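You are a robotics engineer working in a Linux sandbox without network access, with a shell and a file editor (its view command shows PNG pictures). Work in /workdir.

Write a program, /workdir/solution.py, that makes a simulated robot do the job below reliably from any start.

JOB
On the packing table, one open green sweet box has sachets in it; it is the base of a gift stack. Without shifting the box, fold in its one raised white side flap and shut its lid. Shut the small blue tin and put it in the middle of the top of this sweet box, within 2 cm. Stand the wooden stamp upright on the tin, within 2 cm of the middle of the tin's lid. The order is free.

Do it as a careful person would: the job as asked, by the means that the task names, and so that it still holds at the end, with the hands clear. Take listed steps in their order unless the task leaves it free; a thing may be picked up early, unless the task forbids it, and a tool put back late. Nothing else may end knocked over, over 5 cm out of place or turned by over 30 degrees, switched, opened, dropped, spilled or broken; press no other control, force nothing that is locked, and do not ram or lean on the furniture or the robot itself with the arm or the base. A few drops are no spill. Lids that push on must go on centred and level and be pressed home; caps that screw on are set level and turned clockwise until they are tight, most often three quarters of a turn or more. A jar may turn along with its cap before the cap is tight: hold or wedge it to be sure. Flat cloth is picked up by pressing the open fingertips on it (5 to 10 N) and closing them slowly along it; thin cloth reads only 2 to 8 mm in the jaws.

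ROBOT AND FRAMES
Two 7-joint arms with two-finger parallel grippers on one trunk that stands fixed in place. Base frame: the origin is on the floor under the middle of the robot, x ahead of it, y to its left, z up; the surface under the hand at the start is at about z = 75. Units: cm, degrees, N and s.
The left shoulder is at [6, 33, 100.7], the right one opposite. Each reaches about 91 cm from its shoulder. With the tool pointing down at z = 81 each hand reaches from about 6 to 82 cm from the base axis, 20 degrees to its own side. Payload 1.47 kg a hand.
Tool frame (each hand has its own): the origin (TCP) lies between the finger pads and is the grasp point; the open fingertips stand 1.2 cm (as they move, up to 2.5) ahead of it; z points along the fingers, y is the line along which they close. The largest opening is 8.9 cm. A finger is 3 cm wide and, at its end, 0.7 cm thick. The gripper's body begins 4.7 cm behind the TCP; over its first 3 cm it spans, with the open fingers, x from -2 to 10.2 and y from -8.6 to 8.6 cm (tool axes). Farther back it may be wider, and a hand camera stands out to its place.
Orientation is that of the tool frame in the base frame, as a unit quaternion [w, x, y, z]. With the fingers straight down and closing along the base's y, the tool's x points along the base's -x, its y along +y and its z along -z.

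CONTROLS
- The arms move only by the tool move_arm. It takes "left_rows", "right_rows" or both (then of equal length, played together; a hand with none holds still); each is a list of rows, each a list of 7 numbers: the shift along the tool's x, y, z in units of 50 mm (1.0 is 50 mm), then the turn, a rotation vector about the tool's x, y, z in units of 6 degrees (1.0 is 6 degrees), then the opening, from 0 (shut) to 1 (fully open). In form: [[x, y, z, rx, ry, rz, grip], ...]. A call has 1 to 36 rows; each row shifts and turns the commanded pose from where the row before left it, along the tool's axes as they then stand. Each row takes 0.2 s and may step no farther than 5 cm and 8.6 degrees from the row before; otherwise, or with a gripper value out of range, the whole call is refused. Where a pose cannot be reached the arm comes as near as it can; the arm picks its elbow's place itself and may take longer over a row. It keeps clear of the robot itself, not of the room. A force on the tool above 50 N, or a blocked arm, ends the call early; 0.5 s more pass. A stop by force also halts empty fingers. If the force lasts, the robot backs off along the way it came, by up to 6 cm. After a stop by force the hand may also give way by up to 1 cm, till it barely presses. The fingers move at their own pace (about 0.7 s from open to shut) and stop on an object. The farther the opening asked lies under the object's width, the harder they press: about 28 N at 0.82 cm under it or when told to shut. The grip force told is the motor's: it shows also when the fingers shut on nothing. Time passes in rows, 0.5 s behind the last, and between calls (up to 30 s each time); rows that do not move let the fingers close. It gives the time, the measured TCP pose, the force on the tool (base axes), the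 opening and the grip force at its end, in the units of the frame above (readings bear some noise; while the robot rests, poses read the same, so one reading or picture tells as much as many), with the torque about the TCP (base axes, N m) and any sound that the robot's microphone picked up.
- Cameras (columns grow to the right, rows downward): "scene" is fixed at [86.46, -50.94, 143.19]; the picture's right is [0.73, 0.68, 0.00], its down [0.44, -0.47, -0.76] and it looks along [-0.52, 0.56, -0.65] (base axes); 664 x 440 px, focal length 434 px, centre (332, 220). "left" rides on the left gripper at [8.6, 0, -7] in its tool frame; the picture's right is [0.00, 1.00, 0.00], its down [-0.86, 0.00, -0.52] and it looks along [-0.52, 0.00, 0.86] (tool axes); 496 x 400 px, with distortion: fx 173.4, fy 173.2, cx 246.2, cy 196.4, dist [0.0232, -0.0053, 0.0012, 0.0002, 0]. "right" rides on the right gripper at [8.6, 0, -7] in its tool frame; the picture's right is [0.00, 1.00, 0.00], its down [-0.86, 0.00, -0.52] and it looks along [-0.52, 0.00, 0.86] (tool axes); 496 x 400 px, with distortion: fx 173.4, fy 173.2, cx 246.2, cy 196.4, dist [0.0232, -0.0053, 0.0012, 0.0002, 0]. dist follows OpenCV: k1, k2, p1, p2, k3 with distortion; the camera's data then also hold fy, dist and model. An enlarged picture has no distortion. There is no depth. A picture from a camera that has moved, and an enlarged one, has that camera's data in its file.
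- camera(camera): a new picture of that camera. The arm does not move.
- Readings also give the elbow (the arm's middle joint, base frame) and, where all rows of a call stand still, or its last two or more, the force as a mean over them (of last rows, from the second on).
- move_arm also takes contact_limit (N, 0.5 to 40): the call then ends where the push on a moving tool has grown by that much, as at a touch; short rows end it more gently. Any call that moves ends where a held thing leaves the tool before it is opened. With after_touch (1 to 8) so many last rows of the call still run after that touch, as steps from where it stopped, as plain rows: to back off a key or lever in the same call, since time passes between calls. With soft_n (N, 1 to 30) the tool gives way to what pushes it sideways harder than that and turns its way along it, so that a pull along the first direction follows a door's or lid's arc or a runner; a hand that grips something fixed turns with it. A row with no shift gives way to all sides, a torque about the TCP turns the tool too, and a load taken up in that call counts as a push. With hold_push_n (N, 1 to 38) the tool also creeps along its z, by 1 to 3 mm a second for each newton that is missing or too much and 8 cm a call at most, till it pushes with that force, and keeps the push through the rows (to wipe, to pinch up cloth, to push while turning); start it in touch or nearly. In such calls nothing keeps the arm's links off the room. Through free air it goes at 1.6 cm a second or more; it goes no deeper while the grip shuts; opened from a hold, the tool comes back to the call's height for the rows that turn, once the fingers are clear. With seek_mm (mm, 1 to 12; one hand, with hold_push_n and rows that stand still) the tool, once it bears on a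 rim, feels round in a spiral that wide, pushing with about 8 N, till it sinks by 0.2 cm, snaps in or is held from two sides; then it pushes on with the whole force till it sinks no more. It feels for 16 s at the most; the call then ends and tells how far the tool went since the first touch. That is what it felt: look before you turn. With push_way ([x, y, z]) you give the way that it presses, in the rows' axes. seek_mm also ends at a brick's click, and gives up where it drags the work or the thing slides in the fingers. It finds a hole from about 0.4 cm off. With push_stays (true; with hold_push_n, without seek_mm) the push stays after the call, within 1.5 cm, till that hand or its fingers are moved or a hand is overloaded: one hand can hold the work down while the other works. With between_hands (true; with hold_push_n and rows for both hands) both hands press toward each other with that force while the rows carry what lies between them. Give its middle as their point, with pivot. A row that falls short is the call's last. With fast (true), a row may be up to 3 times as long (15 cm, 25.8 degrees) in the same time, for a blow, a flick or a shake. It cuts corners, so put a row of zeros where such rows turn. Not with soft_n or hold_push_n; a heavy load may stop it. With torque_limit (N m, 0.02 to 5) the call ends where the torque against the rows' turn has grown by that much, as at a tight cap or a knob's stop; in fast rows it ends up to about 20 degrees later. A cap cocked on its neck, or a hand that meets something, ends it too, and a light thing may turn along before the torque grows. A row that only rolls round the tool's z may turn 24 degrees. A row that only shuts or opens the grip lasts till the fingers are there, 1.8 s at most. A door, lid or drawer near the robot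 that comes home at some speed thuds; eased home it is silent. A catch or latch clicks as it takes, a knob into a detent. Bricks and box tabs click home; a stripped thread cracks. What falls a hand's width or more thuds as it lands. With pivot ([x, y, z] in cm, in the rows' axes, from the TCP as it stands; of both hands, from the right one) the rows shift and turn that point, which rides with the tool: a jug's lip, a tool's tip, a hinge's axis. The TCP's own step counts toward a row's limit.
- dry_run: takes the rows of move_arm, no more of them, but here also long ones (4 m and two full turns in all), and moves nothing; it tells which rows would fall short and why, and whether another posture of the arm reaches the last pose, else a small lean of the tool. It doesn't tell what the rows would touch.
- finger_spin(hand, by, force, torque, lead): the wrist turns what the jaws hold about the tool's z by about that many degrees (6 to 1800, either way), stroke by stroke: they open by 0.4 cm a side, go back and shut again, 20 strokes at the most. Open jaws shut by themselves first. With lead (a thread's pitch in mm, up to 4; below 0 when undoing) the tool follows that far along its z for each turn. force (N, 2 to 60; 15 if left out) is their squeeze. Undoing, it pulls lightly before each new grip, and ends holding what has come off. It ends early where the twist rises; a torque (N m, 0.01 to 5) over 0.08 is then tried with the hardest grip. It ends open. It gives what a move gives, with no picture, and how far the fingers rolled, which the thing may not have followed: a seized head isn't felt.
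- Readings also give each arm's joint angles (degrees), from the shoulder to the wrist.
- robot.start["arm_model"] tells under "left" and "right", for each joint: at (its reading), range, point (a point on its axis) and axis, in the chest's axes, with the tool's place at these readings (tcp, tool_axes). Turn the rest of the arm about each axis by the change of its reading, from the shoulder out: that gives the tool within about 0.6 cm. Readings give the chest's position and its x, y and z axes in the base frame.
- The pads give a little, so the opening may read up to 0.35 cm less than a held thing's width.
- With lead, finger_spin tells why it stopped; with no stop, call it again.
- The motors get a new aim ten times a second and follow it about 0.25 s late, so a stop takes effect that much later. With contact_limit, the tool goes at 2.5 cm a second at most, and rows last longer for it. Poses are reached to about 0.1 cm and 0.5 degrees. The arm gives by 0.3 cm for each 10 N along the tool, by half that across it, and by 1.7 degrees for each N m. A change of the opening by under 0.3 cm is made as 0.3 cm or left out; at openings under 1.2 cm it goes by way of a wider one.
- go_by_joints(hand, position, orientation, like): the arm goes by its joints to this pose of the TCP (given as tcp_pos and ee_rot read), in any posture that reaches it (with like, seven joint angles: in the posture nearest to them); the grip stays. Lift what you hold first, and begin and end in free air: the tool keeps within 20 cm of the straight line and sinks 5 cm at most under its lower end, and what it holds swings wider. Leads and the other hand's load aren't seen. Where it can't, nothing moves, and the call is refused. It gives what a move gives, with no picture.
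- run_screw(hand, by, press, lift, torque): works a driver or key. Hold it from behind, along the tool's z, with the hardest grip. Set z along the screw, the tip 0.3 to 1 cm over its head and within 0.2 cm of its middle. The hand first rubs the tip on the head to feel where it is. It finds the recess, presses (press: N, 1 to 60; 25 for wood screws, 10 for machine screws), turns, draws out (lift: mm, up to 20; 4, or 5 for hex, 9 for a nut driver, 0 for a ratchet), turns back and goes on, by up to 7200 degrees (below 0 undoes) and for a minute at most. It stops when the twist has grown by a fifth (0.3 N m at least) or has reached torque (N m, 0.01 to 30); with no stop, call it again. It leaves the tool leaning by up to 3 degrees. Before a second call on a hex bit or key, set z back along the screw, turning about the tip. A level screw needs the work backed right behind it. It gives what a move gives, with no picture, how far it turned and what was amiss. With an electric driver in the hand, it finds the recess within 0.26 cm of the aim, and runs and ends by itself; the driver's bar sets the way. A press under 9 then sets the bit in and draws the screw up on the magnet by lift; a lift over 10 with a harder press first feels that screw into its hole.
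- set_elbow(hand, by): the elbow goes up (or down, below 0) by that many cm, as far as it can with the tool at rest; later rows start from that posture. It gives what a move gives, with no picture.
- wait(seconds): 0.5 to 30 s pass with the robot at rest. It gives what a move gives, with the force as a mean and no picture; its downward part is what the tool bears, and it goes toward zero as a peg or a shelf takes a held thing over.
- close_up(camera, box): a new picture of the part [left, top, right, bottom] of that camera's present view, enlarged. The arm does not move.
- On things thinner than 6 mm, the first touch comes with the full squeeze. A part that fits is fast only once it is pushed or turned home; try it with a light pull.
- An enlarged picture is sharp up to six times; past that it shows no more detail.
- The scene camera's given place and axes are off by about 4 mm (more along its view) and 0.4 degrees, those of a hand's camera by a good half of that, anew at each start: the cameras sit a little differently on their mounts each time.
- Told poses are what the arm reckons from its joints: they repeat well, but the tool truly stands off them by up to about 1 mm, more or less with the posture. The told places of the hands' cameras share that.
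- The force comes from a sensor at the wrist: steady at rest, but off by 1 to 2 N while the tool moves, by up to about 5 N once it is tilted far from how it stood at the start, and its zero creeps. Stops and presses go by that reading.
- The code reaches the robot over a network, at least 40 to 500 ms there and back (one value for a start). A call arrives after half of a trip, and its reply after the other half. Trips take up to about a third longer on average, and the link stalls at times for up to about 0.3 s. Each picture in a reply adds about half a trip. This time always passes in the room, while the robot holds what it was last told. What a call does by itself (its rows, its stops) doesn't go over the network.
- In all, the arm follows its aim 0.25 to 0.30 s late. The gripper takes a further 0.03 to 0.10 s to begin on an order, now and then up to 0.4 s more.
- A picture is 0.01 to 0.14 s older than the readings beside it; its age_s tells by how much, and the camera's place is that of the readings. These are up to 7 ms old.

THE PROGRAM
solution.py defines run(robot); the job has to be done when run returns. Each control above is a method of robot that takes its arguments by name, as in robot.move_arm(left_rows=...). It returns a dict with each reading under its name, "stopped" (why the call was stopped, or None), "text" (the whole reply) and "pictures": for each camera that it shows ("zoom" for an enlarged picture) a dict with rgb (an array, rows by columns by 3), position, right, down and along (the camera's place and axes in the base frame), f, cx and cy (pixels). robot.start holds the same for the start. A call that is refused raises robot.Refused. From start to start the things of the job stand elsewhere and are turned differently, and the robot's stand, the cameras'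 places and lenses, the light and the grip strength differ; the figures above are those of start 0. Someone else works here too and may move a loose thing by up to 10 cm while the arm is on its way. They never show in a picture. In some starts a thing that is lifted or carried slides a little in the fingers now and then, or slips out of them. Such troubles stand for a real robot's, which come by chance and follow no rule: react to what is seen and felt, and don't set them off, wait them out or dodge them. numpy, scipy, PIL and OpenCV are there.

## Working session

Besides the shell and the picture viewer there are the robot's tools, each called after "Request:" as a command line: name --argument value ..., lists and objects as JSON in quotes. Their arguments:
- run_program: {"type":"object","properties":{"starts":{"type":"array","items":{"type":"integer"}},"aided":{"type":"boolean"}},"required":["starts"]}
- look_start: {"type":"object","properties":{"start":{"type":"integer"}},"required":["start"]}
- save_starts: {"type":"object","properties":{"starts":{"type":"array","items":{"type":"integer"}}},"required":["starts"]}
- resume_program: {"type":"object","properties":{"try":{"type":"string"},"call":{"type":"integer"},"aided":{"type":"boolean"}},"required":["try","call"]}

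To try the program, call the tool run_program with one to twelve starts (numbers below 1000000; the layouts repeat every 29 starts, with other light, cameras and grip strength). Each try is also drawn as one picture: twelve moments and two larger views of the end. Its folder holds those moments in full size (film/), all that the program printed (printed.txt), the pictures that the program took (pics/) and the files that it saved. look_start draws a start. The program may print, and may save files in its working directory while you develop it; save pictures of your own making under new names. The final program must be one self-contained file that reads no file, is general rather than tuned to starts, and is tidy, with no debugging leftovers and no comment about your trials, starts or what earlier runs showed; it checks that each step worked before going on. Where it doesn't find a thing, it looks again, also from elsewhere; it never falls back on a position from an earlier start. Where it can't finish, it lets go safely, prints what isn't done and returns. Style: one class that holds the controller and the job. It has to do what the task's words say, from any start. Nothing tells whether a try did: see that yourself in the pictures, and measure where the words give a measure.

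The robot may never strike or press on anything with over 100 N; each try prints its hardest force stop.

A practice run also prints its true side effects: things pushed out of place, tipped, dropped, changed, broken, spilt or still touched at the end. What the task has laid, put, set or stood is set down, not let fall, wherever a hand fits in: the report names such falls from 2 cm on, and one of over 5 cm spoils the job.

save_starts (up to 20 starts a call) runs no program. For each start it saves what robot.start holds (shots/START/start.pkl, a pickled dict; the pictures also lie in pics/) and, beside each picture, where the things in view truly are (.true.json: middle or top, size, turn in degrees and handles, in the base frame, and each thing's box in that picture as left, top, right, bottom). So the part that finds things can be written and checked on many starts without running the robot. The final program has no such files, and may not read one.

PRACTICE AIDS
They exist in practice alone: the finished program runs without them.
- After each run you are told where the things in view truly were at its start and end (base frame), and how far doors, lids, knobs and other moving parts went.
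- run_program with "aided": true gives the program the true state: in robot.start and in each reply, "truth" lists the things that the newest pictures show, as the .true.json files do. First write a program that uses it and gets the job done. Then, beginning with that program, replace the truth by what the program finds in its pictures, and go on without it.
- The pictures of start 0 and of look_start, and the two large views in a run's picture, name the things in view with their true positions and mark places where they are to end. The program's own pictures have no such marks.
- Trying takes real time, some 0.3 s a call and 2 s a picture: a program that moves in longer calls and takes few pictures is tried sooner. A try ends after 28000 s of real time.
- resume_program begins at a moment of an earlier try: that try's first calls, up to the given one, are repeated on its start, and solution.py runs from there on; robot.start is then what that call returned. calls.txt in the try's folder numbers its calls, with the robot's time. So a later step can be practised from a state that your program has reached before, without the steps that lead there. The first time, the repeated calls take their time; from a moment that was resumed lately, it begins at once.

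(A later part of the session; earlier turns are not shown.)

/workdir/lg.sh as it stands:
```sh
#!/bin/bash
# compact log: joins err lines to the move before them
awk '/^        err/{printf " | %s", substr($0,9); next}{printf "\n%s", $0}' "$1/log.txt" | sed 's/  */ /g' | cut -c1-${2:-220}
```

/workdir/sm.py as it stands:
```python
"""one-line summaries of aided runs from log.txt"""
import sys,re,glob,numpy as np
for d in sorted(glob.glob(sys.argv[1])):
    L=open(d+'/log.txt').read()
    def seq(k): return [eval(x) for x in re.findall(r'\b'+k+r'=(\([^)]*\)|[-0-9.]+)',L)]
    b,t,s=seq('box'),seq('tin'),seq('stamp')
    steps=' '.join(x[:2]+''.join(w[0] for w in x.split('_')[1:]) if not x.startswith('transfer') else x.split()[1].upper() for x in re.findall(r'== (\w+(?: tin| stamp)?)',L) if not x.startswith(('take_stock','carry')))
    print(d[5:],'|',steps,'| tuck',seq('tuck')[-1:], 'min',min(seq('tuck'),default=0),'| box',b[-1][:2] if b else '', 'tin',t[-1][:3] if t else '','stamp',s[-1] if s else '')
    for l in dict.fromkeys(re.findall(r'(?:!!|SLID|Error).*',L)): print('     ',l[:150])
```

Request:
run_program --starts '[41,45,49,52,53,54,55,56,57,31]' --aided true

```text
start 41: the program ran to its end; ended at 223 s after 112 calls; force stops 0; side effects: none; picture: runs/021_start41/film.png
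truly, at the start (base frame, cm): right packed box right dust flap middle [53.1, 7.3, 82.2], turned to 29.9 degrees (shut 0.0, open 150.0); right packed box lid middle [54.1, 14.0, 86.5], turned to 66.0 degrees (shut 0.0, open 115.0); ink pad lid middle [45.9, -11.5, 79.3], turned to 49.9 degrees (shut 0.0, open 135.0); ink pad middle [47.3, -11.6, 75.7], turned 88.0 degrees; right packed box top top [54.1, 14.0, 86.6], turned -73.0 degrees; rubber stamp middle [59.9, -2.3, 78.9], turned -92.0 degrees; right packed box tuck flap middle [51.2, 13.1, 91.7], turned to 62.1 degrees (shut 10.0, open 80.0); right packed box left dust flap middle [49.5, 18.8, 81.5], turned to -0.0 degrees (shut 0.0, open 150.0); sweet sachet middle [51.3, 13.2, 77.8], turned 18.0 degrees; packed sweet box middle [51.0, 13.0, 78.3], turned -73.0 degrees; sweet sachet middle [51.3, 13.2, 77.2], turned 18.0 degrees; sweet sachet middle [51.3, 13.2, 76.6], turned 18.0 degrees; sweet sachet middle [51.3, 13.2, 76.1], turned 18.0 degrees; sweet sachet middle [62.4, 7.0, 75.3], turned 146.0 degrees
truly, at the end (base frame, cm): right packed box right dust flap middle [53.3, 7.5, 81.5], turned to -0.0 degrees (shut 0.0, open 150.0); right packed box lid middle [51.3, 13.1, 81.6], turned to -0.0 degrees (shut 0.0, open 115.0); ink pad lid middle [51.5, 13.5, 83.2], turned to -0.0 degrees (shut 0.0, open 135.0); ink pad middle [51.4, 13.5, 82.4], turned 107.0 degrees; right packed box top top [51.2, 13.1, 81.7], turned -73.0 degrees; rubber stamp middle [51.5, 13.0, 87.3], turned -89.0 degrees; right packed box left dust flap middle [49.7, 18.8, 81.5], turned to -0.0 degrees (shut 0.0, open 150.0); right packed box tuck flap middle [46.3, 11.6, 80.7], turned to 9.9 degrees (shut 10.0, open 80.0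); sweet sachet middle [51.5, 13.3, 77.8], turned 18.0 degrees; packed sweet box middle [51.2, 13.1, 78.3], turned -73.0 degrees; sweet sachet middle [51.5, 13.3, 77.2], turned 18.0 degrees; sweet sachet middle [51.5, 13.3, 76.6], turned 18.0 degrees; sweet sachet middle [51.5, 13.3, 76.1], turned 18.0 degrees; sweet sachet middle [51.5, 14.3, 75.5], turned 18.0 degrees; check scale tare button middle [48.3, -60.5, 76.9], slid to -0.0 (shut 0.0, open 0.2); check scale middle [56.7, -54.8, 75.9], turned -88.0 degrees
truly, parts that move: right packed box right dust flap turns from 0 (shut) to 150 (open) degrees: 29.9 at the start, -0 to 29.9 on the way, -0 at the end; right packed box lid turns from 0 (shut) to 115 (open) degrees: 66 at the start, -0 to 66 on the way, -0 at the end; ink pad lid turns from 0 (shut) to 135 (open) degrees: 49.9 at the start, -0 to 49.9 on the way, -0 at the end; right packed box tuck flap turns from 10 (shut) to 80 (open) degrees: 62.1 at the start, 2.5 to 72.9 on the way, 9.9 at the end; right packed box left dust flap turns from 0 (shut) to 150 (open) degrees: -0 at the start, -0 to -0 on the way, -0 at the end; tuck flap turns from 0 (shut) to 90 (open) degrees: -0 at the start, -0 to -0 on the way, -0 at the end; tuck flap turns from 0 (shut) to 90 (open) degrees: -0.3 at the start, -0.3 to -0.3 on the way, -0.3 at the end; tuck flap turns from 0 (shut) to 90 (open) degrees: -0.3 at the start, -0.3 to -0.3 on the way, -0.3 at the end
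Trouble: the load slipped out of the left hand
The gift stack is built.

start 45: the program ran to its end; ended at 195 s after 98 calls; force stops 0; side effects: none; picture: runs/021_start45/film.png
truly, at the start (base frame, cm): right packed box right dust flap middle [45.1, 8.8, 82.2], turned to 29.9 degrees (shut 0.0, open 150.0); right packed box lid middle [46.0, 15.5, 86.5], turned to 66.0 degrees (shut 0.0, open 115.0); ink pad lid middle [38.1, -14.3, 79.3], turned to 49.9 degrees (shut 0.0, open 135.0); ink pad middle [39.5, -14.3, 75.7], turned 89.0 degrees; right packed box top top [46.0, 15.6, 86.6], turned -72.0 degrees; rubber stamp middle [72.7, -7.0, 78.9], turned -91.0 degrees; right packed box tuck flap middle [43.2, 14.6, 91.7], turned to 62.1 degrees (shut 10.0, open 80.0); right packed box left dust flap middle [41.4, 20.3, 81.5], turned to -0.0 degrees (shut 0.0, open 150.0); sweet sachet middle [43.2, 14.8, 77.8], turned 19.0 degrees; packed sweet box middle [43.0, 14.5, 78.3], turned -72.0 degrees; sweet sachet middle [43.2, 14.8, 77.2], turned 19.0 degrees; sweet sachet middle [43.2, 14.8, 76.6], turned 19.0 degrees; sweet sachet middle [43.2, 14.8, 76.1], turned 19.0 degrees; sweet sachet middle [59.9, 19.9, 75.8], turned -52.0 degrees; sweet sachet middle [54.4, 8.7, 75.3], turned 146.0 degrees; sweet sachet middle [61.5, 28.8, 77.1], turned -68.0 degrees
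truly, at the end (base frame, cm): right packed box right dust flap middle [44.9, 8.9, 81.5], turned to -0.0 degrees (shut 0.0, open 150.0); right packed box lid middle [42.8, 14.5, 81.6], turned to -0.0 degrees (shut 0.0, open 115.0); ink pad lid middle [42.6, 14.3, 83.2], turned to -0.0 degrees (shut 0.0, open 135.0); ink pad middle [42.5, 14.3, 82.4], turned 109.0 degrees; right packed box top top [42.8, 14.4, 81.7], turned -71.0 degrees; rubber stamp middle [42.7, 14.3, 87.3], turned -86.0 degrees; right packed box left dust flap middle [41.1, 20.2, 81.5], turned to -0.0 degrees (shut 0.0, open 150.0); tuck flap middle [46.0, 66.9, 75.0], turned to -0.3 degrees (shut 0.0, open 90.0); tuck flap middle [46.1, 67.3, 75.1], turned to -0.3 degrees (shut 0.0, open 90.0); tuck flap middle [41.2, 72.2, 75.7], turned to -0.0 degrees (shut 0.0, open 90.0); tuck flap middle [42.7, 72.0, 75.3], turned to 0.0 degrees (shut 0.0, open 90.0); tuck flap middle [43.2, 72.7, 75.5], turned to 0.0 degrees (shut 0.0, open 90.0); lid panel middle [46.5, 72.4, 75.2], turned to 0.8 degrees (shut 0.0, open 90.0); right packed box tuck flap middle [37.9, 12.8, 80.7], turned to 9.9 degrees (shut 10.0, open 80.0); upper dust flap middle [35.6, 75.9, 75.3], turned to 0.3 degrees (shut 0.0, open 90.0); lid panel middle [44.1, 76.4, 75.8], turned to 0.4 degrees (shut 0.0, open 90.0)
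truly, parts that move: right packed box right dust flap turns from 0 (shut) to 150 (open) degrees: 29.9 at the start, -0 to 29.9 on the way, -0 at the end; right packed box lid turns from 0 (shut) to 115 (open) degrees: 66 at the start, -0 to 66 on the way, -0 at the end; ink pad lid turns from 0 (shut) to 135 (open) degrees: 49.9 at the start, -0 to 49.9 on the way, -0 at the end; right packed box tuck flap turns from 10 (shut) to 80 (open) degrees: 62.1 at the start, 1 to 72.3 on the way, 9.9 at the end; right packed box left dust flap turns from 0 (shut) to 150 (open) degrees: -0 at the start, -0 to -0 on the way, -0 at the end; tuck flap turns from 0 (shut) to 90 (open) degrees: -0.3 at the start, -0.3 to -0.3 on the way, -0.3 at the end; tuck flap turns from 0 (shut) to 90 (open) degrees: -0.3 at the start, -0.3 to -0.3 on the way, -0.3 at the end; tuck flap turns from 0 (shut) to 90 (open) degrees: -0 at the start, -0 to -0 on the way, -0 at the end
The gift stack is built.

start 49: the program ran to its end; ended at 211 s after 115 calls; force stops 0; side effects: none; picture: runs/021_start49/film.png
truly, at the start (base frame, cm): right packed box right dust flap middle [57.1, 15.2, 82.2], turned to 29.9 degrees (shut 0.0, open 150.0); right packed box lid middle [57.9, 21.9, 86.5], turned to 66.0 degrees (shut 0.0, open 115.0); ink pad lid middle [51.2, -7.0, 79.3], turned to 49.9 degrees (shut 0.0, open 135.0); ink pad middle [52.6, -7.0, 75.7], turned 89.0 degrees; right packed box top top [57.9, 21.9, 86.6], turned -71.0 degrees; rubber stamp middle [59.5, -14.3, 78.9], turned -91.0 degrees; right packed box tuck flap middle [55.1, 20.9, 91.7], turned to 62.1 degrees (shut 10.0, open 80.0); right packed box left dust flap middle [53.2, 26.6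, 81.5], turned to -0.0 degrees (shut 0.0, open 150.0); sweet sachet middle [55.1, 21.1, 77.8], turned 19.0 degrees; packed sweet box middle [54.8, 20.9, 78.3], turned -71.0 degrees; sweet sachet middle [55.1, 21.1, 77.2], turned 19.0 degrees; sweet sachet middle [55.1, 21.1, 76.6], turned 19.0 degrees; sweet sachet middle [55.1, 21.1, 76.1], turned 19.0 degrees; sweet sachet middle [66.4, 15.1, 75.3], turned 147.0 degrees
truly, at the end (base frame, cm): right packed box right dust flap middle [57.0, 15.3, 81.5], turned to -0.0 degrees (shut 0.0, open 150.0); right packed box lid middle [55.0, 20.9, 81.6], turned to -0.0 degrees (shut 0.0, open 115.0); ink pad lid middle [55.5, 21.4, 83.2], turned to -0.0 degrees (shut 0.0, open 135.0); ink pad middle [55.3, 21.3, 82.4], turned 108.0 degrees; right packed box top top [54.9, 20.9, 81.7], turned -72.0 degrees; rubber stamp middle [54.9, 20.9, 87.3], turned -87.0 degrees; right packed box tuck flap middle [50.1, 19.2, 80.7], turned to 9.9 degrees (shut 10.0, open 80.0); right packed box left dust flap middle [53.3, 26.6, 81.5], turned to -0.0 degrees (shut 0.0, open 150.0); sweet sachet middle [55.2, 21.1, 77.8], turned 19.0 degrees; packed sweet box middle [54.9, 20.9, 78.3], turned -72.0 degrees; sweet sachet middle [55.2, 21.1, 77.2], turned 19.0 degrees; sweet sachet middle [55.2, 22.1, 75.5], turned 19.0 degrees; check scale tare button middle [54.1, -52.7, 76.9], slid to -0.0 (shut 0.0, open 0.2); sweet sachet middle [66.4, 15.1, 75.3], turned 147.0 degrees; check scale middle [62.3, -46.7, 75.9], turned -87.0 degrees
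truly, parts that move: right packed box right dust flap turns from 0 (shut) to 150 (open) degrees: 29.9 at the start, -0 to 29.9 on the way, -0 at the end; right packed box lid turns from 0 (shut) to 115 (open) degrees: 66 at the start, -0 to 66 on the way, -0 at the end; ink pad lid turns from 0 (shut) to 135 (open) degrees: 49.9 at the start, -0 to 49.9 on the way, -0 at the end; right packed box tuck flap turns from 10 (shut) to 80 (open) degrees: 62.1 at the start, 1.6 to 73.2 on the way, 9.9 at the end; right packed box left dust flap turns from 0 (shut) to 150 (open) degrees: -0 at the start, -0 to -0 on the way, -0 at the end; check scale tare button slides from 0 (shut) to 2 (open) mm: -0 at the start, -0 to -0 on the way, -0 at the end
The gift stack is built.

start 52: the program ran to its end; ended at 206 s after 102 calls; force stops 0; side effects: none; picture: runs/021_start52/film.png
truly, at the start (base frame, cm): right packed box right dust flap middle [44.9, 5.0, 82.2], turned to 29.9 degrees (shut 0.0, open 150.0); right packed box lid middle [44.8, 11.8, 86.5], turned to 66.0 degrees (shut 0.0, open 115.0); ink pad lid middle [40.5, -14.9, 79.3], turned to 49.9 degrees (shut 0.0, open 135.0); ink pad middle [41.8, -14.8, 75.7], turned 97.0 degrees; right packed box top top [44.9, 11.8, 86.6], turned -64.0 degrees; rubber stamp middle [85.7, -12.5, 78.9], turned -83.0 degrees; right packed box tuck flap middle [42.2, 10.5, 91.7], turned to 62.1 degrees (shut 10.0, open 80.0); right packed box left dust flap middle [39.6, 15.8, 81.5], turned to -0.0 degrees (shut 0.0, open 150.0); sweet sachet middle [42.2, 10.6, 77.8], turned 27.0 degrees; packed sweet box middle [42.0, 10.4, 78.3], turned -64.0 degrees; sweet sachet middle [42.2, 10.6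, 77.2], turned 27.0 degrees; sweet sachet middle [42.2, 10.6, 76.6], turned 27.0 degrees; sweet sachet middle [42.2, 10.6, 76.1], turned 27.0 degrees; sweet sachet middle [54.1, 6.2, 75.3], turned 155.0 degrees; sweet sachet middle [57.9, 18.1, 75.8], turned -44.0 degrees; sweet sachet middle [60.3, 14.1, 76.1], turned -34.0 degrees
truly, at the end (base frame, cm): right packed box right dust flap middle [44.8, 5.2, 81.5], turned to -0.0 degrees (shut 0.0, open 150.0); right packed box lid middle [41.9, 10.4, 81.6], turned to -0.0 degrees (shut 0.0, open 115.0); ink pad lid middle [42.1, 10.3, 83.2], turned to -0.0 degrees (shut 0.0, open 135.0); ink pad middle [42.0, 10.2, 82.4], turned 117.0 degrees; right packed box top top [41.9, 10.3, 81.7], turned -63.0 degrees; rubber stamp middle [42.5, 10.2, 87.3], turned -77.0 degrees; tuck flap middle [37.5, 62.6, 75.0], turned to -0.3 degrees (shut 0.0, open 90.0); tuck flap middle [37.6, 63.0, 75.1], turned to -0.3 degrees (shut 0.0, open 90.0); tuck flap middle [32.0, 67.2, 75.7], turned to -0.0 degrees (shut 0.0, open 90.0); tuck flap middle [33.5, 67.2, 75.3], turned to 0.0 degrees (shut 0.0, open 90.0); tuck flap middle [33.9, 68.0, 75.5], turned to 0.0 degrees (shut 0.0, open 90.0); lid panel middle [37.2, 68.1, 75.2], turned to 0.8 degrees (shut 0.0, open 90.0); right packed box tuck flap middle [37.3, 8.0, 80.7], turned to 9.9 degrees (shut 10.0, open 80.0); sweet sachet middle [46.5, 67.8, 76.0], turned 44.0 degrees; lid panel middle [34.3, 71.8, 75.8], turned to 0.4 degrees (shut 0.0, open 90.0); upper dust flap middle [25.9, 70.1, 75.3], turned to 0.3 degrees (shut 0.0, open 90.0)
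truly, parts that move: right packed box right dust flap turns from 0 (shut) to 150 (open) degrees: 29.9 at the start, -0 to 29.9 on the way, -0 at the end; right packed box lid turns from 0 (shut) to 115 (open) degrees: 66 at the start, -0 to 66 on the way, -0 at the end; ink pad lid turns from 0 (shut) to 135 (open) degrees: 49.9 at the start, -0 to 49.9 on the way, -0 at the end; right packed box tuck flap turns from 10 (shut) to 80 (open) degrees: 62.1 at the start, -3.8 to 72.8 on the way, 9.9 at the end; right packed box left dust flap turns from 0 (shut) to 150 (open) degrees: -0 at the start, -0 to -0 on the way, -0 at the end; tuck flap turns from 0 (shut) to 90 (open) degrees: -0.3 at the start, -0.3 to -0.3 on the way, -0.3 at the end; tuck flap turns from 0 (shut) to 90 (open) degrees: -0.3 at the start, -0.3 to -0.3 on the way, -0.3 at the end; tuck flap turns from 0 (shut) to 90 (open) degrees: -0 at the start, -0 to -0 on the way, -0 at the end
The gift stack is built.

start 53: the program ran to its end; ended at 289 s after 150 calls; force stops 0; side effects: box was pushed out of place; picture: runs/021_start53/film.png
truly, at the start (base frame, cm): right packed box right dust flap middle [53.7, 9.3, 82.2], turned to 29.9 degrees (shut 0.0, open 150.0); right packed box lid middle [54.9, 16.0, 86.5], turned to 66.0 degrees (shut 0.0, open 115.0); ink pad lid middle [45.6, -10.0, 79.3], turned to 49.9 degrees (shut 0.0, open 135.0); ink pad middle [46.9, -10.2, 75.7], turned 85.0 degrees; right packed box top top [55.0, 16.0, 86.6], turned -75.0 degrees; rubber stamp middle [86.4, -8.7, 78.9], turned -95.0 degrees; right packed box tuck flap middle [52.0, 15.2, 91.7], turned to 62.1 degrees (shut 10.0, open 80.0); right packed box left dust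 flap middle [50.6, 21.0, 81.5], turned to -0.0 degrees (shut 0.0, open 150.0); sweet sachet middle [52.1, 15.4, 77.8], turned 15.0 degrees; packed sweet box middle [51.8, 15.2, 78.3], turned -75.0 degrees; sweet sachet middle [52.1, 15.4, 77.2], turned 15.0 degrees; sweet sachet middle [52.1, 15.4, 76.6], turned 15.0 degrees; sweet sachet middle [52.1, 15.4, 76.1], turned 15.0 degrees
truly, at the end (base frame, cm): right packed box right dust flap middle [50.3, 18.5, 81.5], turned to -0.0 degrees (shut 0.0, open 150.0); right packed box lid middle [48.5, 24.2, 81.6], turned to -0.0 degrees (shut 0.0, open 115.0); ink pad lid middle [49.2, 23.7, 83.2], turned to -0.0 degrees (shut 0.0, open 135.0); ink pad middle [49.1, 23.6, 82.4], turned 106.0 degrees; right packed box top top [48.5, 24.2, 81.7], turned -75.0 degrees; rubber stamp middle [49.2, 23.7, 87.3], turned 17.0 degrees; right packed box tuck flap middle [43.5, 22.8, 80.7], turned to 9.9 degrees (shut 10.0, open 80.0); packed sweet box middle [48.5, 24.2, 78.3], turned -75.0 degrees; check scale tare button middle [45.9, -58.2, 76.9], slid to -0.0 (shut 0.0, open 0.2); check scale middle [54.6, -52.8, 75.9], turned -91.0 degrees; sweet sachet middle [62.9, 8.6, 75.3], turned 143.0 degrees; sweet sachet middle [69.0, 19.6, 75.8], turned -55.0 degrees; sweet sachet middle [70.5, 15.1, 76.1], turned -46.0 degrees; sweet sachet middle [71.2, 28.4, 77.1], turned -72.0 degrees; sweet sachet middle [72.2, 27.8, 77.6], turned -77.0 degrees
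truly, parts that move: right packed box right dust flap turns from 0 (shut) to 150 (open) degrees: 29.9 at the start, -0 to 29.9 on the way, -0 at the end; right packed box lid turns from 0 (shut) to 115 (open) degrees: 66 at the start, -0 to 66 on the way, -0 at the end; ink pad lid turns from 0 (shut) to 135 (open) degrees: 49.9 at the start, -0 to 49.9 on the way, -0 at the end; right packed box tuck flap turns from 10 (shut) to 80 (open) degrees: 62.1 at the start, 0.9 to 72.8 on the way, 9.9 at the end; right packed box left dust flap turns from 0 (shut) to 150 (open) degrees: -0 at the start, -0 to -0 on the way, -0 at the end; check scale tare button slides from 0 (shut) to 2 (open) mm: -0 at the start, -0 to -0 on the way, -0 at the end; tuck flap turns from 0 (shut) to 90 (open) degrees: -0.3 at the start, -0.3 to -0.3 on the way, -0.3 at the end
The gift stack is built.

start 54: the program ran to its end; ended at 194 s after 98 calls; force stops 0; side effects: none; picture: runs/021_start54/film.png
truly, at the start (base frame, cm): right packed box right dust flap middle [60.3, 9.3, 82.2], turned to 29.9 degrees (shut 0.0, open 150.0); right packed box lid middle [61.0, 16.0, 86.5], turned to 66.0 degrees (shut 0.0, open 115.0); ink pad lid middle [54.0, -13.0, 79.3], turned to 49.9 degrees (shut 0.0, open 135.0); ink pad middle [55.3, -13.0, 75.7], turned 90.0 degrees; right packed box top top [61.0, 16.0, 86.6], turned -70.0 degrees; rubber stamp middle [82.0, -5.5, 78.9], turned -90.0 degrees; right packed box tuck flap middle [58.2, 15.0, 91.7], turned to 62.1 degrees (shut 10.0, open 80.0); right packed box left dust flap middle [56.2, 20.6, 81.5], turned to -0.0 degrees (shut 0.0, open 150.0); sweet sachet middle [58.2, 15.1, 77.8], turned 20.0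 degrees; packed sweet box middle [58.0, 14.9, 78.3], turned -70.0 degrees; sweet sachet middle [58.2, 15.1, 77.2], turned 20.0 degrees; sweet sachet middle [58.2, 15.1, 76.6], turned 20.0 degrees; sweet sachet middle [58.2, 15.1, 76.1], turned 20.0 degrees
truly, at the end (base frame, cm): right packed box right dust flap middle [60.3, 9.4, 81.5], turned to -0.0 degrees (shut 0.0, open 150.0); right packed box lid middle [58.0, 14.9, 81.6], turned to -0.0 degrees (shut 0.0, open 115.0); ink pad lid middle [58.2, 14.6, 83.2], turned to -0.0 degrees (shut 0.0, open 135.0); ink pad middle [58.1, 14.6, 82.4], turned 111.0 degrees; right packed box top top [58.0, 14.8, 81.7], turned -70.0 degrees; rubber stamp middle [58.1, 14.9, 87.3], turned -84.0 degrees; right packed box left dust flap middle [56.2, 20.5, 81.5], turned to -0.0 degrees (shut 0.0, open 150.0); right packed box tuck flap middle [53.1, 13.1, 80.7], turned to 9.9 degrees (shut 10.0, open 80.0)
truly, parts that move: right packed box right dust flap turns from 0 (shut) to 150 (open) degrees: 29.9 at the start, -0 to 29.9 on the way, -0 at the end; right packed box lid turns from 0 (shut) to 115 (open) degrees: 66 at the start, -0 to 66 on the way, -0 at the end; ink pad lid turns from 0 (shut) to 135 (open) degrees: 49.9 at the start, -0 to 49.9 on the way, -0 at the end; right packed box tuck flap turns from 10 (shut) to 80 (open) degrees: 62.1 at the start, -1.2 to 74.1 on the way, 9.9 at the end; right packed box left dust flap turns from 0 (shut) to 150 (open) degrees: -0 at the start, -0 to -0 on the way, -0 at the end; check scale tare button slides from 0 (shut) to 2 (open) mm: -0 at the start, -0 to -0 on the way, -0 at the end
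The gift stack is built.

start 55: the program ran to its end; ended at 180 s after 98 calls; force stops 0; side effects: none; picture: runs/021_start55/film.png
truly, at the start (base frame, cm): right packed box right dust flap middle [51.4, 11.2, 82.2], turned to 29.9 degrees (shut 0.0, open 150.0); right packed box lid middle [52.1, 17.9, 86.5], turned to 66.0 degrees (shut 0.0, open 115.0); ink pad lid middle [44.6, -12.0, 79.3], turned to 49.9 degrees (shut 0.0, open 135.0); ink pad middle [46.0, -12.0, 75.7], turned 90.0 degrees; right packed box top top [52.1, 17.9, 86.6], turned -71.0 degrees; rubber stamp middle [54.2, -0.7, 78.9], turned -90.0 degrees; right packed box tuck flap middle [49.3, 16.9, 91.7], turned to 62.1 degrees (shut 10.0, open 80.0); right packed box left dust flap middle [47.4, 22.6, 81.5], turned to -0.0 degrees (shut 0.0, open 150.0); sweet sachet middle [49.3, 17.1, 77.8], turned 20.0 degrees; packed sweet box middle [49.1, 16.9, 78.3], turned -71.0 degrees; sweet sachet middle [49.3, 17.1, 77.2], turned 20.0 degrees; sweet sachet middle [49.3, 17.1, 76.6], turned 20.0 degrees; sweet sachet middle [49.3, 17.1, 76.1], turned 20.0 degrees; sweet sachet middle [60.6, 11.2, 75.3], turned 148.0 degrees; sweet sachet middle [65.8, 22.6, 75.8], turned -51.0 degrees; sweet sachet middle [67.7, 18.3, 76.1], turned -41.0 degrees
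truly, at the end (base frame, cm): right packed box right dust flap middle [51.6, 11.5, 81.5], turned to -0.0 degrees (shut 0.0, open 150.0); right packed box lid middle [49.3, 17.0, 81.6], turned to -0.0 degrees (shut 0.0, open 115.0); ink pad lid middle [49.7, 16.8, 83.2], turned to -0.0 degrees (shut 0.0, open 135.0); ink pad middle [49.5, 16.8, 82.4], turned 111.0 degrees; right packed box top top [49.3, 17.0, 81.7], turned -70.0 degrees; rubber stamp middle [49.8, 16.8, 87.3], turned -85.0 degrees; right packed box left dust flap middle [47.5, 22.7, 81.5], turned to -0.0 degrees (shut 0.0, open 150.0); tuck flap middle [51.1, 69.3, 75.0], turned to -0.3 degrees (shut 0.0, open 90.0); tuck flap middle [51.1, 69.6, 75.1], turned to -0.3 degrees (shut 0.0, open 90.0); tuck flap middle [46.1, 74.5, 75.7], turned to -0.0 degrees (shut 0.0, open 90.0); right packed box tuck flap middle [44.5, 15.2, 80.7], turned to 9.9 degrees (shut 10.0, open 80.0); tuck flap middle [47.6, 74.3, 75.3], turned to 0.0 degrees (shut 0.0, open 90.0); tuck flap middle [48.1, 75.1, 75.5], turned to 0.0 degrees (shut 0.0, open 90.0); upper dust flap middle [40.4, 78.1, 75.3], turned to 0.3 degrees (shut 0.0, open 90.0)
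truly, parts that move: right packed box right dust flap turns from 0 (shut) to 150 (open) degrees: 29.9 at the start, -0 to 29.9 on the way, -0 at the end; right packed box lid turns from 0 (shut) to 115 (open) degrees: 66 at the start, -0 to 66 on the way, -0 at the end; ink pad lid turns from 0 (shut) to 135 (open) degrees: 49.9 at the start, -0 to 49.9 on the way, -0 at the end; right packed box tuck flap turns from 10 (shut) to 80 (open) degrees: 62.1 at the start, 0.8 to 72.8 on the way, 9.9 at the end; right packed box left dust flap turns from 0 (shut) to 150 (open) degrees: -0 at the start, -0 to -0 on the way, -0 at the end; tuck flap turns from 0 (shut) to 90 (open) degrees: -0.3 at the start, -0.3 to -0.3 on the way, -0.3 at the end; tuck flap turns from 0 (shut) to 90 (open) degrees: -0.3 at the start, -0.3 to -0.3 on the way, -0.3 at the end; tuck flap turns from 0 (shut) to 90 (open) degrees: -0 at the start, -0 to -0 on the way, -0 at the end
The gift stack is built.

start 56: the program ran to its end; ended at 245 s after 168 calls; force stops 0; side effects: none; picture: runs/021_start56/film.png
truly, at the start (base frame, cm): right packed box right dust flap middle [50.6, 20.7, 82.2], turned to 29.9 degrees (shut 0.0, open 150.0); right packed box lid middle [50.7, 27.5, 86.5], turned to 66.0 degrees (shut 0.0, open 115.0); ink pad lid middle [45.5, 0.7, 79.3], turned to 49.9 degrees (shut 0.0, open 135.0); ink pad middle [46.9, 0.9, 75.7], turned 96.0 degrees; right packed box top top [50.7, 27.5, 86.6], turned -65.0 degrees; rubber stamp middle [83.3, 8.7, 78.9], turned -84.0 degrees; right packed box tuck flap middle [48.0, 26.2, 91.7], turned to 62.1 degrees (shut 10.0, open 80.0); tuck flap middle [39.1, 83.2, 75.7], turned to -0.0 degrees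 (shut 0.0, open 90.0); upper dust flap middle [32.9, 85.6, 75.1], turned to 0.0 degrees (shut 0.0, open 90.0); upper dust flap middle [33.1, 86.2, 75.3], turned to 0.3 degrees (shut 0.0, open 90.0); tuck flap middle [40.6, 83.1, 75.3], turned to 0.0 degrees (shut 0.0, open 90.0); tuck flap middle [44.6, 78.4, 75.0], turned to -0.3 degrees (shut 0.0, open 90.0); tuck flap middle [44.6, 78.8, 75.1], turned to -0.3 degrees (shut 0.0, open 90.0); tuck flap middle [41.0, 83.9, 75.5], turned to 0.0 degrees (shut 0.0, open 90.0); upper dust flap middle [29.2, 90.6, 75.8], turned to 0.0 degrees (shut 0.0, open 90.0); upper dust flap middle [29.1, 90.4, 75.4], turned to 0.0 degrees (shut 0.0, open 90.0)
truly, at the end (base frame, cm): right packed box right dust flap middle [50.6, 20.7, 82.2], turned to 29.9 degrees (shut 0.0, open 150.0); right packed box lid middle [50.7, 27.5, 86.5], turned to 66.0 degrees (shut 0.0, open 115.0); ink pad lid middle [45.5, 0.7, 79.3], turned to 49.9 degrees (shut 0.0, open 135.0); ink pad middle [46.9, 0.9, 75.7], turned 96.0 degrees; right packed box top top [50.7, 27.5, 86.6], turned -65.0 degrees; rubber stamp middle [83.3, 8.7, 78.9], turned -84.0 degrees; right packed box tuck flap middle [48.0, 26.2, 91.7], turned to 62.1 degrees (shut 10.0, open 80.0); right packed box left dust flap middle [45.5, 31.6, 81.5], turned to -0.0 degrees (shut 0.0, open 150.0); sweet sachet middle [48.0, 26.4, 77.8], turned 26.0 degrees; packed sweet box middle [47.8, 26.1, 78.3], turned -65.0 degrees; sweet sachet middle [48.0, 26.4, 77.2], turned 26.0 degrees; sweet sachet middle [48.0, 26.4, 76.6], turned 26.0 degrees; sweet sachet middle [48.0, 26.4, 76.1], turned 26.0 degrees; sweet sachet middle [47.9, 27.4, 75.5], turned 26.0 degrees; sweet sachet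 middle [59.9, 21.6, 75.3], turned 153.0 degrees; sweet sachet middle [66.2, 29.4, 76.1], turned -36.0 degrees
truly, parts that move: right packed box right dust flap turns from 0 (shut) to 150 (open) degrees: 29.9 at the start, 29.9 to 29.9 on the way, 29.9 at the end; right packed box lid turns from 0 (shut) to 115 (open) degrees: 66 at the start, 66 to 66 on the way, 66 at the end; ink pad lid turns from 0 (shut) to 135 (open) degrees: 49.9 at the start, 49.9 to 49.9 on the way, 49.9 at the end; right packed box tuck flap turns from 10 (shut) to 80 (open) degrees: 62.1 at the start, 62.1 to 62.1 on the way, 62.1 at the end; tuck flap turns from 0 (shut) to 90 (open) degrees: -0 at the start, -0 to -0 on the way, -0 at the end; upper dust flap turns from 0 (shut) to 90 (open) degrees: 0 at the start, 0 to 0 on the way, 0 at the end; upper dust flap turns from 0 (shut) to 90 (open) degrees: 0.3 at the start, 0.3 to 0.3 on the way, 0.3 at the end; tuck flap turns from 0 (shut) to 90 (open) degrees: 0 at the start, 0 to 0 on the way, 0 at the end
Trouble: the left hand did not arrive (out of reach)
Trouble: the left hand did not arrive (out of reach)
Trouble: the left hand did not arrive (out of reach)
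Trouble: the left hand did not arrive (out of reach)
Trouble: the left hand did not arrive (out of reach)
Trouble: the left hand did not arrive (out of reach)
Trouble: the left hand did not arrive (out of reach)
Trouble: the left hand did not arrive (out of reach)
Trouble: the left hand did not arrive (out of reach)
Trouble: the left hand did not arrive (out of reach)
Trouble: the left hand did not arrive (out of reach)
Trouble: the left hand did not arrive (out of reach)
Trouble: the left hand did not arrive (out of reach)
Trouble: the left hand did not arrive (out of reach)
Trouble: the left hand did not arrive (out of reach)
Trouble: the left hand did not arrive (out of reach)
Trouble: the left hand did not arrive (out of reach)
Trouble: the left hand did not arrive (out of reach)
Trouble: the left hand did not arrive (out of reach)
Trouble: the left hand did not arrive (out of reach)
Not done: folding in the flap and shutting the box; shutting the tin; putting the tin in the middle of the box; standing the stamp in the middle of the tin

start 57: the program ran to its end; ended at 327 s after 167 calls; force stops 0; side effects: none; picture: runs/021_start57/film.png
truly, at the start (base frame, cm): right packed box right dust flap middle [52.3, 17.4, 82.2], turned to 29.9 degrees (shut 0.0, open 150.0); right packed box lid middle [52.3, 24.2, 86.5], turned to 66.0 degrees (shut 0.0, open 115.0); ink pad lid middle [47.5, -1.5, 79.3], turned to 49.9 degrees (shut 0.0, open 135.0); ink pad middle [48.9, -1.4, 75.7], turned 95.0 degrees; right packed box top top [52.4, 24.2, 86.6], turned -65.0 degrees; rubber stamp middle [56.7, -22.4, 78.9], turned -85.0 degrees; right packed box tuck flap middle [49.6, 22.9, 91.7], turned to 62.1 degrees (shut 10.0, open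 80.0); right packed box left dust flap middle [47.2, 28.3, 81.5], turned to -0.0 degrees (shut 0.0, open 150.0); sweet sachet middle [49.7, 23.0, 77.8], turned 25.0 degrees; packed sweet box middle [49.4, 22.8, 78.3], turned -65.0 degrees; sweet sachet middle [49.7, 23.0, 77.2], turned 25.0 degrees; sweet sachet middle [49.7, 23.0, 76.6], turned 25.0 degrees; sweet sachet middle [49.7, 23.0, 76.1], turned 25.0 degrees; sweet sachet middle [61.5, 18.3, 75.3], turned 153.0 degrees; sweet sachet middle [65.6, 30.1, 75.8], turned -45.0 degrees; sweet sachet middle [67.8, 26.0, 76.1], turned -36.0 degrees
truly, at the end (base frame, cm): right packed box right dust flap middle [52.0, 17.5, 81.5], turned to -0.0 degrees (shut 0.0, open 150.0); right packed box lid middle [49.3, 22.8, 81.6], turned to -0.0 degrees (shut 0.0, open 115.0); ink pad lid middle [49.1, 22.9, 83.2], turned to -0.0 degrees (shut 0.0, open 135.0); ink pad middle [49.0, 22.9, 82.4], turned 116.0 degrees; right packed box top top [49.2, 22.7, 81.7], turned -64.0 degrees; rubber stamp middle [49.3, 22.8, 87.3], turned -110.0 degrees; right packed box tuck flap middle [44.6, 20.5, 80.7], turned to 9.9 degrees (shut 10.0, open 80.0); right packed box left dust flap middle [46.9, 28.2, 81.5], turned to -0.0 degrees (shut 0.0, open 150.0); sweet sachet middle [49.4, 23.0, 77.8], turned 26.0 degrees; packed sweet box middle [49.2, 22.7, 78.3], turned -64.0 degrees; sweet sachet middle [49.4, 23.0, 77.2], turned 26.0 degrees; sweet sachet middle [49.4, 23.0, 76.6], turned 26.0 degrees; sweet sachet middle [49.4, 23.0, 76.1], turned 26.0 degrees; sweet sachet middle [49.3, 24.0, 75.5], turned 26.0 degrees; check scale tare button middle [56.4, -50.5, 76.9], slid to -0.0 (shut 0.0, open 0.2); sweet sachet middle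 [61.5, 18.3, 75.3], turned 153.0 degrees
truly, parts that move: right packed box right dust flap turns from 0 (shut) to 150 (open) degrees: 29.9 at the start, -0 to 29.9 on the way, -0 at the end; right packed box lid turns from 0 (shut) to 115 (open) degrees: 66 at the start, -0 to 66 on the way, -0 at the end; ink pad lid turns from 0 (shut) to 135 (open) degrees: 49.9 at the start, -0 to 49.9 on the way, -0 at the end; right packed box tuck flap turns from 10 (shut) to 80 (open) degrees: 62.1 at the start, -1.4 to 73 on the way, 9.9 at the end; right packed box left dust flap turns from 0 (shut) to 150 (open) degrees: -0 at the start, -0 to -0 on the way, -0 at the end; tuck flap turns from 0 (shut) to 90 (open) degrees: -0.3 at the start, -0.3 to -0.3 on the way, -0.3 at the end; tuck flap turns from 0 (shut) to 90 (open) degrees: -0.3 at the start, -0.3 to -0.3 on the way, -0.3 at the end; check scale tare button slides from 0 (shut) to 2 (open) mm: -0 at the start, -0 to -0 on the way, -0 at the end
Trouble: the load slipped out of the right hand
Trouble: the load slipped out of the left hand
Trouble: the load slipped out of the right hand
The gift stack is built.

start 31: the program ran to its end; ended at 241 s after 102 calls; force stops 0; side effects: none; picture: runs/021_start31/film.png
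truly, at the start (base frame, cm): right packed box right dust flap middle [55.2, 16.6, 82.2], turned to 29.9 degrees (shut 0.0, open 150.0); right packed box lid middle [55.4, 23.3, 86.5], turned to 66.0 degrees (shut 0.0, open 115.0); ink pad lid middle [51.4, -2.9, 79.3], turned to 49.9 degrees (shut 0.0, open 135.0); ink pad middle [52.8, -2.8, 75.7], turned 95.0 degrees; right packed box top top [55.4, 23.3, 86.6], turned -66.0 degrees; rubber stamp middle [69.6, -27.0, 78.9], turned -85.0 degrees; right packed box tuck flap middle [52.7, 22.1, 91.7], turned to 62.1 degrees (shut 10.0, open 80.0); right packed box left dust flap middle [50.3, 27.5, 81.5], turned to -0.0 degrees (shut 0.0, open 150.0); sweet sachet middle [52.7, 22.2, 77.8], turned 25.0 degrees; packed sweet box middle [52.5, 22.0, 78.3], turned -66.0 degrees; sweet sachet middle [52.7, 22.2, 77.2], turned 25.0 degrees; sweet sachet middle [52.7, 22.2, 76.6], turned 25.0 degrees; sweet sachet middle [52.7, 22.2, 76.1], turned 25.0 degrees; sweet sachet middle [52.6, 23.2, 75.5], turned 25.0 degrees; sweet sachet middle [64.5, 17.4, 75.3], turned 153.0 degrees; sweet sachet middle [68.7, 29.2, 75.8], turned -46.0 degrees
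truly, at the end (base frame, cm): right packed box right dust flap middle [55.5, 16.8, 81.5], turned to -0.0 degrees (shut 0.0, open 150.0); right packed box lid middle [52.8, 22.1, 81.6], turned to -0.0 degrees (shut 0.0, open 115.0); ink pad lid middle [53.3, 21.9, 83.2], turned to -0.0 degrees (shut 0.0, open 135.0); ink pad middle [53.1, 21.8, 82.4], turned 116.0 degrees; right packed box top top [52.8, 22.1, 81.7], turned -65.0 degrees; rubber stamp middle [52.4, 21.7, 87.3], turned -49.0 degrees; right packed box left dust flap middle [50.5, 27.6, 81.5], turned to -0.0 degrees (shut 0.0, open 150.0); right packed box tuck flap middle [48.1, 19.9, 80.7], turned to 9.9 degrees (shut 10.0, open 80.0); sweet sachet middle [53.0, 22.3, 77.8], turned 26.0 degrees; sweet sachet middle [53.0, 22.3, 77.2], turned 26.0 degrees; packed sweet box middle [52.8, 22.1, 78.3], turned -65.0 degrees; sweet sachet middle [53.0, 22.3, 76.6], turned 26.0 degrees; sweet sachet middle [52.9, 23.3, 75.5], turned 26.0 degrees
truly, parts that move: right packed box right dust flap turns from 0 (shut) to 150 (open) degrees: 29.9 at the start, -0 to 29.9 on the way, -0 at the end; right packed box lid turns from 0 (shut) to 115 (open) degrees: 66 at the start, -0 to 66 on the way, -0 at the end; ink pad lid turns from 0 (shut) to 135 (open) degrees: 49.9 at the start, -0 to 49.9 on the way, -0 at the end; right packed box tuck flap turns from 10 (shut) to 80 (open) degrees: 62.1 at the start, -0.7 to 72.2 on the way, 9.9 at the end; right packed box left dust flap turns from 0 (shut) to 150 (open) degrees: -0 at the start, -0 to -0 on the way, -0 at the end; check scale tare button slides from 0 (shut) to 2 (open) mm: -0 at the start, -0 to -0 on the way, -0 at the end
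The gift stack is built.
```

```bash
cd /workdir; python3 sm.py 'runs/021*'; ./lg.sh runs/021*56 230 | head -32
```

```text
021_start31 | seb fof lol tut lol lol sht TIN STAMP | tuck [9.9] min -0.7 | box (52.8, 22.1) tin (53.1, 21.8, 82.4) stamp (52.4, 21.7, 87.3, -49.0, 0)
      SLID [ 0.35 -0.05 -0.65] [-1.  1.  1.]
021_start41 | seb fof lol tut lol sht TIN leg TIN STAMP | tuck [9.9] min 2.5 | box (51.2, 13.1) tin (51.4, 13.5, 82.4) stamp (51.5, 13.0, 87.3, -89.0, 0)
      !!  the load slipped out of the left hand
021_start45 | seb fof lol tut lol sht TIN STAMP | tuck [9.9] min 1.0 | box (42.8, 14.4) tin (42.5, 14.3, 82.4) stamp (42.7, 14.3, 87.3, -86.0, 0)
021_start49 | seb fof lol tut lol sht TIN STAMP STAMP | tuck [9.9] min 1.6 | box (54.9, 20.9) tin (55.3, 21.3, 82.4) stamp (54.9, 20.9, 87.3, -87.0, 0)
      SLID [ 0.19 -0.2  -0.66] [ 1.  1. -0.]
      SLID [ 0.59 -0.28 -0.97] [-3.  0.  1.]
      SLID [ 0.25 -0.28 -0.78] [-1.  0. -1.]
021_start52 | seb fof lol tut lol sht TIN STAMP | tuck [9.9] min -3.8 | box (41.9, 10.3) tin (42.0, 10.2, 82.4) stamp (42.5, 10.2, 87.3, -77.0, 0)
021_start53 | seb fof lol tut lol tut lol sht TIN STAMP seb STAMP | tuck [9.9] min 0.9 | box (48.5, 24.2) tin (49.1, 23.6, 82.4) stamp (49.2, 23.7, 87.3, 17.0, 0)
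021_start54 | seb fof lol tut lol sht TIN STAMP | tuck [9.9] min -1.2 | box (58.0, 14.8) tin (58.1, 14.6, 82.4) stamp (58.1, 14.9, 87.3, -84.0, 0)
021_start55 | seb fof lol tut lol sht TIN STAMP | tuck [9.9] min 0.8 | box (49.3, 17.0) tin (49.5, 16.8, 82.4) stamp (49.8, 16.8, 87.3, -85.0, 0)
021_start56 | seb fof leg fof leg fof leg fof leg fof leg fof leg fof leg fof leg fof leg fof leg fof leg fof leg fof leg fof leg fof leg fof leg fof leg fof leg fof leg fof leg | tuck [] min 0 | box (47.8, 26.1) tin  stamp 
      !!  the left hand did not arrive (out of reach)
021_start57 | seb fof lol tut lol sht TIN STAMP leg STAMP leg TIN STAMP leg STAMP | tuck [9.9] min -1.4 | box (49.2, 22.7) tin (49.0, 22.9, 82.4) stamp (49.3, 22.8, 87.3, -110.0, 0)
      SLID [ 0.04 -0.02 -0.85] [2. 0. 0.]
      !!  the load slipped out of the right hand
      !!  the load slipped out of the left hand

1 l 4.2 [39.9, 19.94, 107.91] F [-0.1, 0.0, -0.3] w 8.87 q -72 -85 41..148 box=(47.8,26.1,78.3,-65.0,0)
2 set_elbow [-29.9, -51.7, 37.6, 135.9, 30.4, 69.5, 175.0] [45.3, -14.7, -7.1, 115.9, -1.8, 78.6, -141.2] 
3 r 8.2 [39.92, -19.99, 107.98] F [0.9, 0.0, -0.3] w 8.87 q 38 -38 -9..-144 
4 set_elbow [-30.1, -51.8, 37.6, 135.9, 30.5, 69.5, 174.9] [38.5, -37.9, -9.2, 136.9, -17.5, 64.2, -144.4] right hand out of reach, approached as far as the arm can: row 1 
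== take_stock
6 right tin [46.8 0.9 75.7] yaw 5 tilt 0 lid 49.9 q 0.89 err 0.14
8 right stamp [82.6 8.6 78.9] yaw 6 tilt 0 lid 0.0 q 0.85 err 0.75
== search_box
10 left box [47.9 26.2 78.3] yaw 25 tilt 0 lid 66.5 q 0.88 flap 34 err 0.15
11 l 19.4 [43.36, 24.15, 101.97] F [-0.2, -0.2, 0.2] w 8.87 q -64 -75 55..175 
12 left box [47.9 26.2 78.3] yaw 25 tilt 0 lid 66.9 q 0.86 flap 35 err 0.12
== fold_flap
13 l 23.2 [42.45, 19.58, 96.56] F [0.0, 0.0, 0.4] w 0.0 q -73 -116 53..175 left hand out of reach, approached as far as the arm can: row 3 (row 3: the arm would meet the robot's body; short by 0.8 cm and 1.0 degrees) 
!! the left hand did not arrive (out of reach)
== let_go
14 l 25.3 [38.4, 17.67, 107.46] F [-0.5, 0.2, -0.2] w 0.0 q -80 -106 34..172 
15 l 27.3 [38.41, 17.67, 107.42] F [-0.3, -0.1, 0.0] w 8.87 q -80 -106 35..172 
16 r 28.5 [40.0, -20.0, 107.97] F [0.6, -0.2, -0.2] w 8.87 q 38 -38 -9..-144 
== take_stock
17 left tin [47. 0.7 75.7] yaw 5 tilt 0 lid 50.1 q 0.90 err 0.23
18 left stamp [83.6 8.6 78.9] yaw 5 tilt 0 lid 0.0 q 0.88 err 0.28
19 l 31.7 [43.37, 24.1, 101.97] F [-0.1, -0.2, 0.2] w 8.87 q -87 -102 46..163 
20 left box [47.9 26.2 78.3] yaw 25 tilt 0 lid 66.7 q 0.87 flap 35 err 0.12
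== fold_flap
21 l 34.6 [42.48, 19.52, 96.45] F [0.0, -0.2, -0.2] w 0.0 q -73 -116 53..175 left hand out of reach, approached as far as the arm can: row 3 (row 3: joint 2, 7 at its end (1 is at the shoulder); short by 0.8 cm and 1.0 degrees) 
!! the left hand did not arrive (out of reach)
== let_go
22 l 36.7 [38.4, 17.65, 107.43] F [-0.2, -0.1, 0.4] w 0.0 q -80 -105 35..172 
23 l 38.5 [38.41, 17.64, 107.41] F [0.0, 0.1, 0.6] w 8.87 q -80 -105 35..172 
24 r 39.6 [40.0, -20.0, 107.97] F [0.5, -0.5, -0.1] w 8.87 q 38 -38 -9..-144 
== take_stock
```

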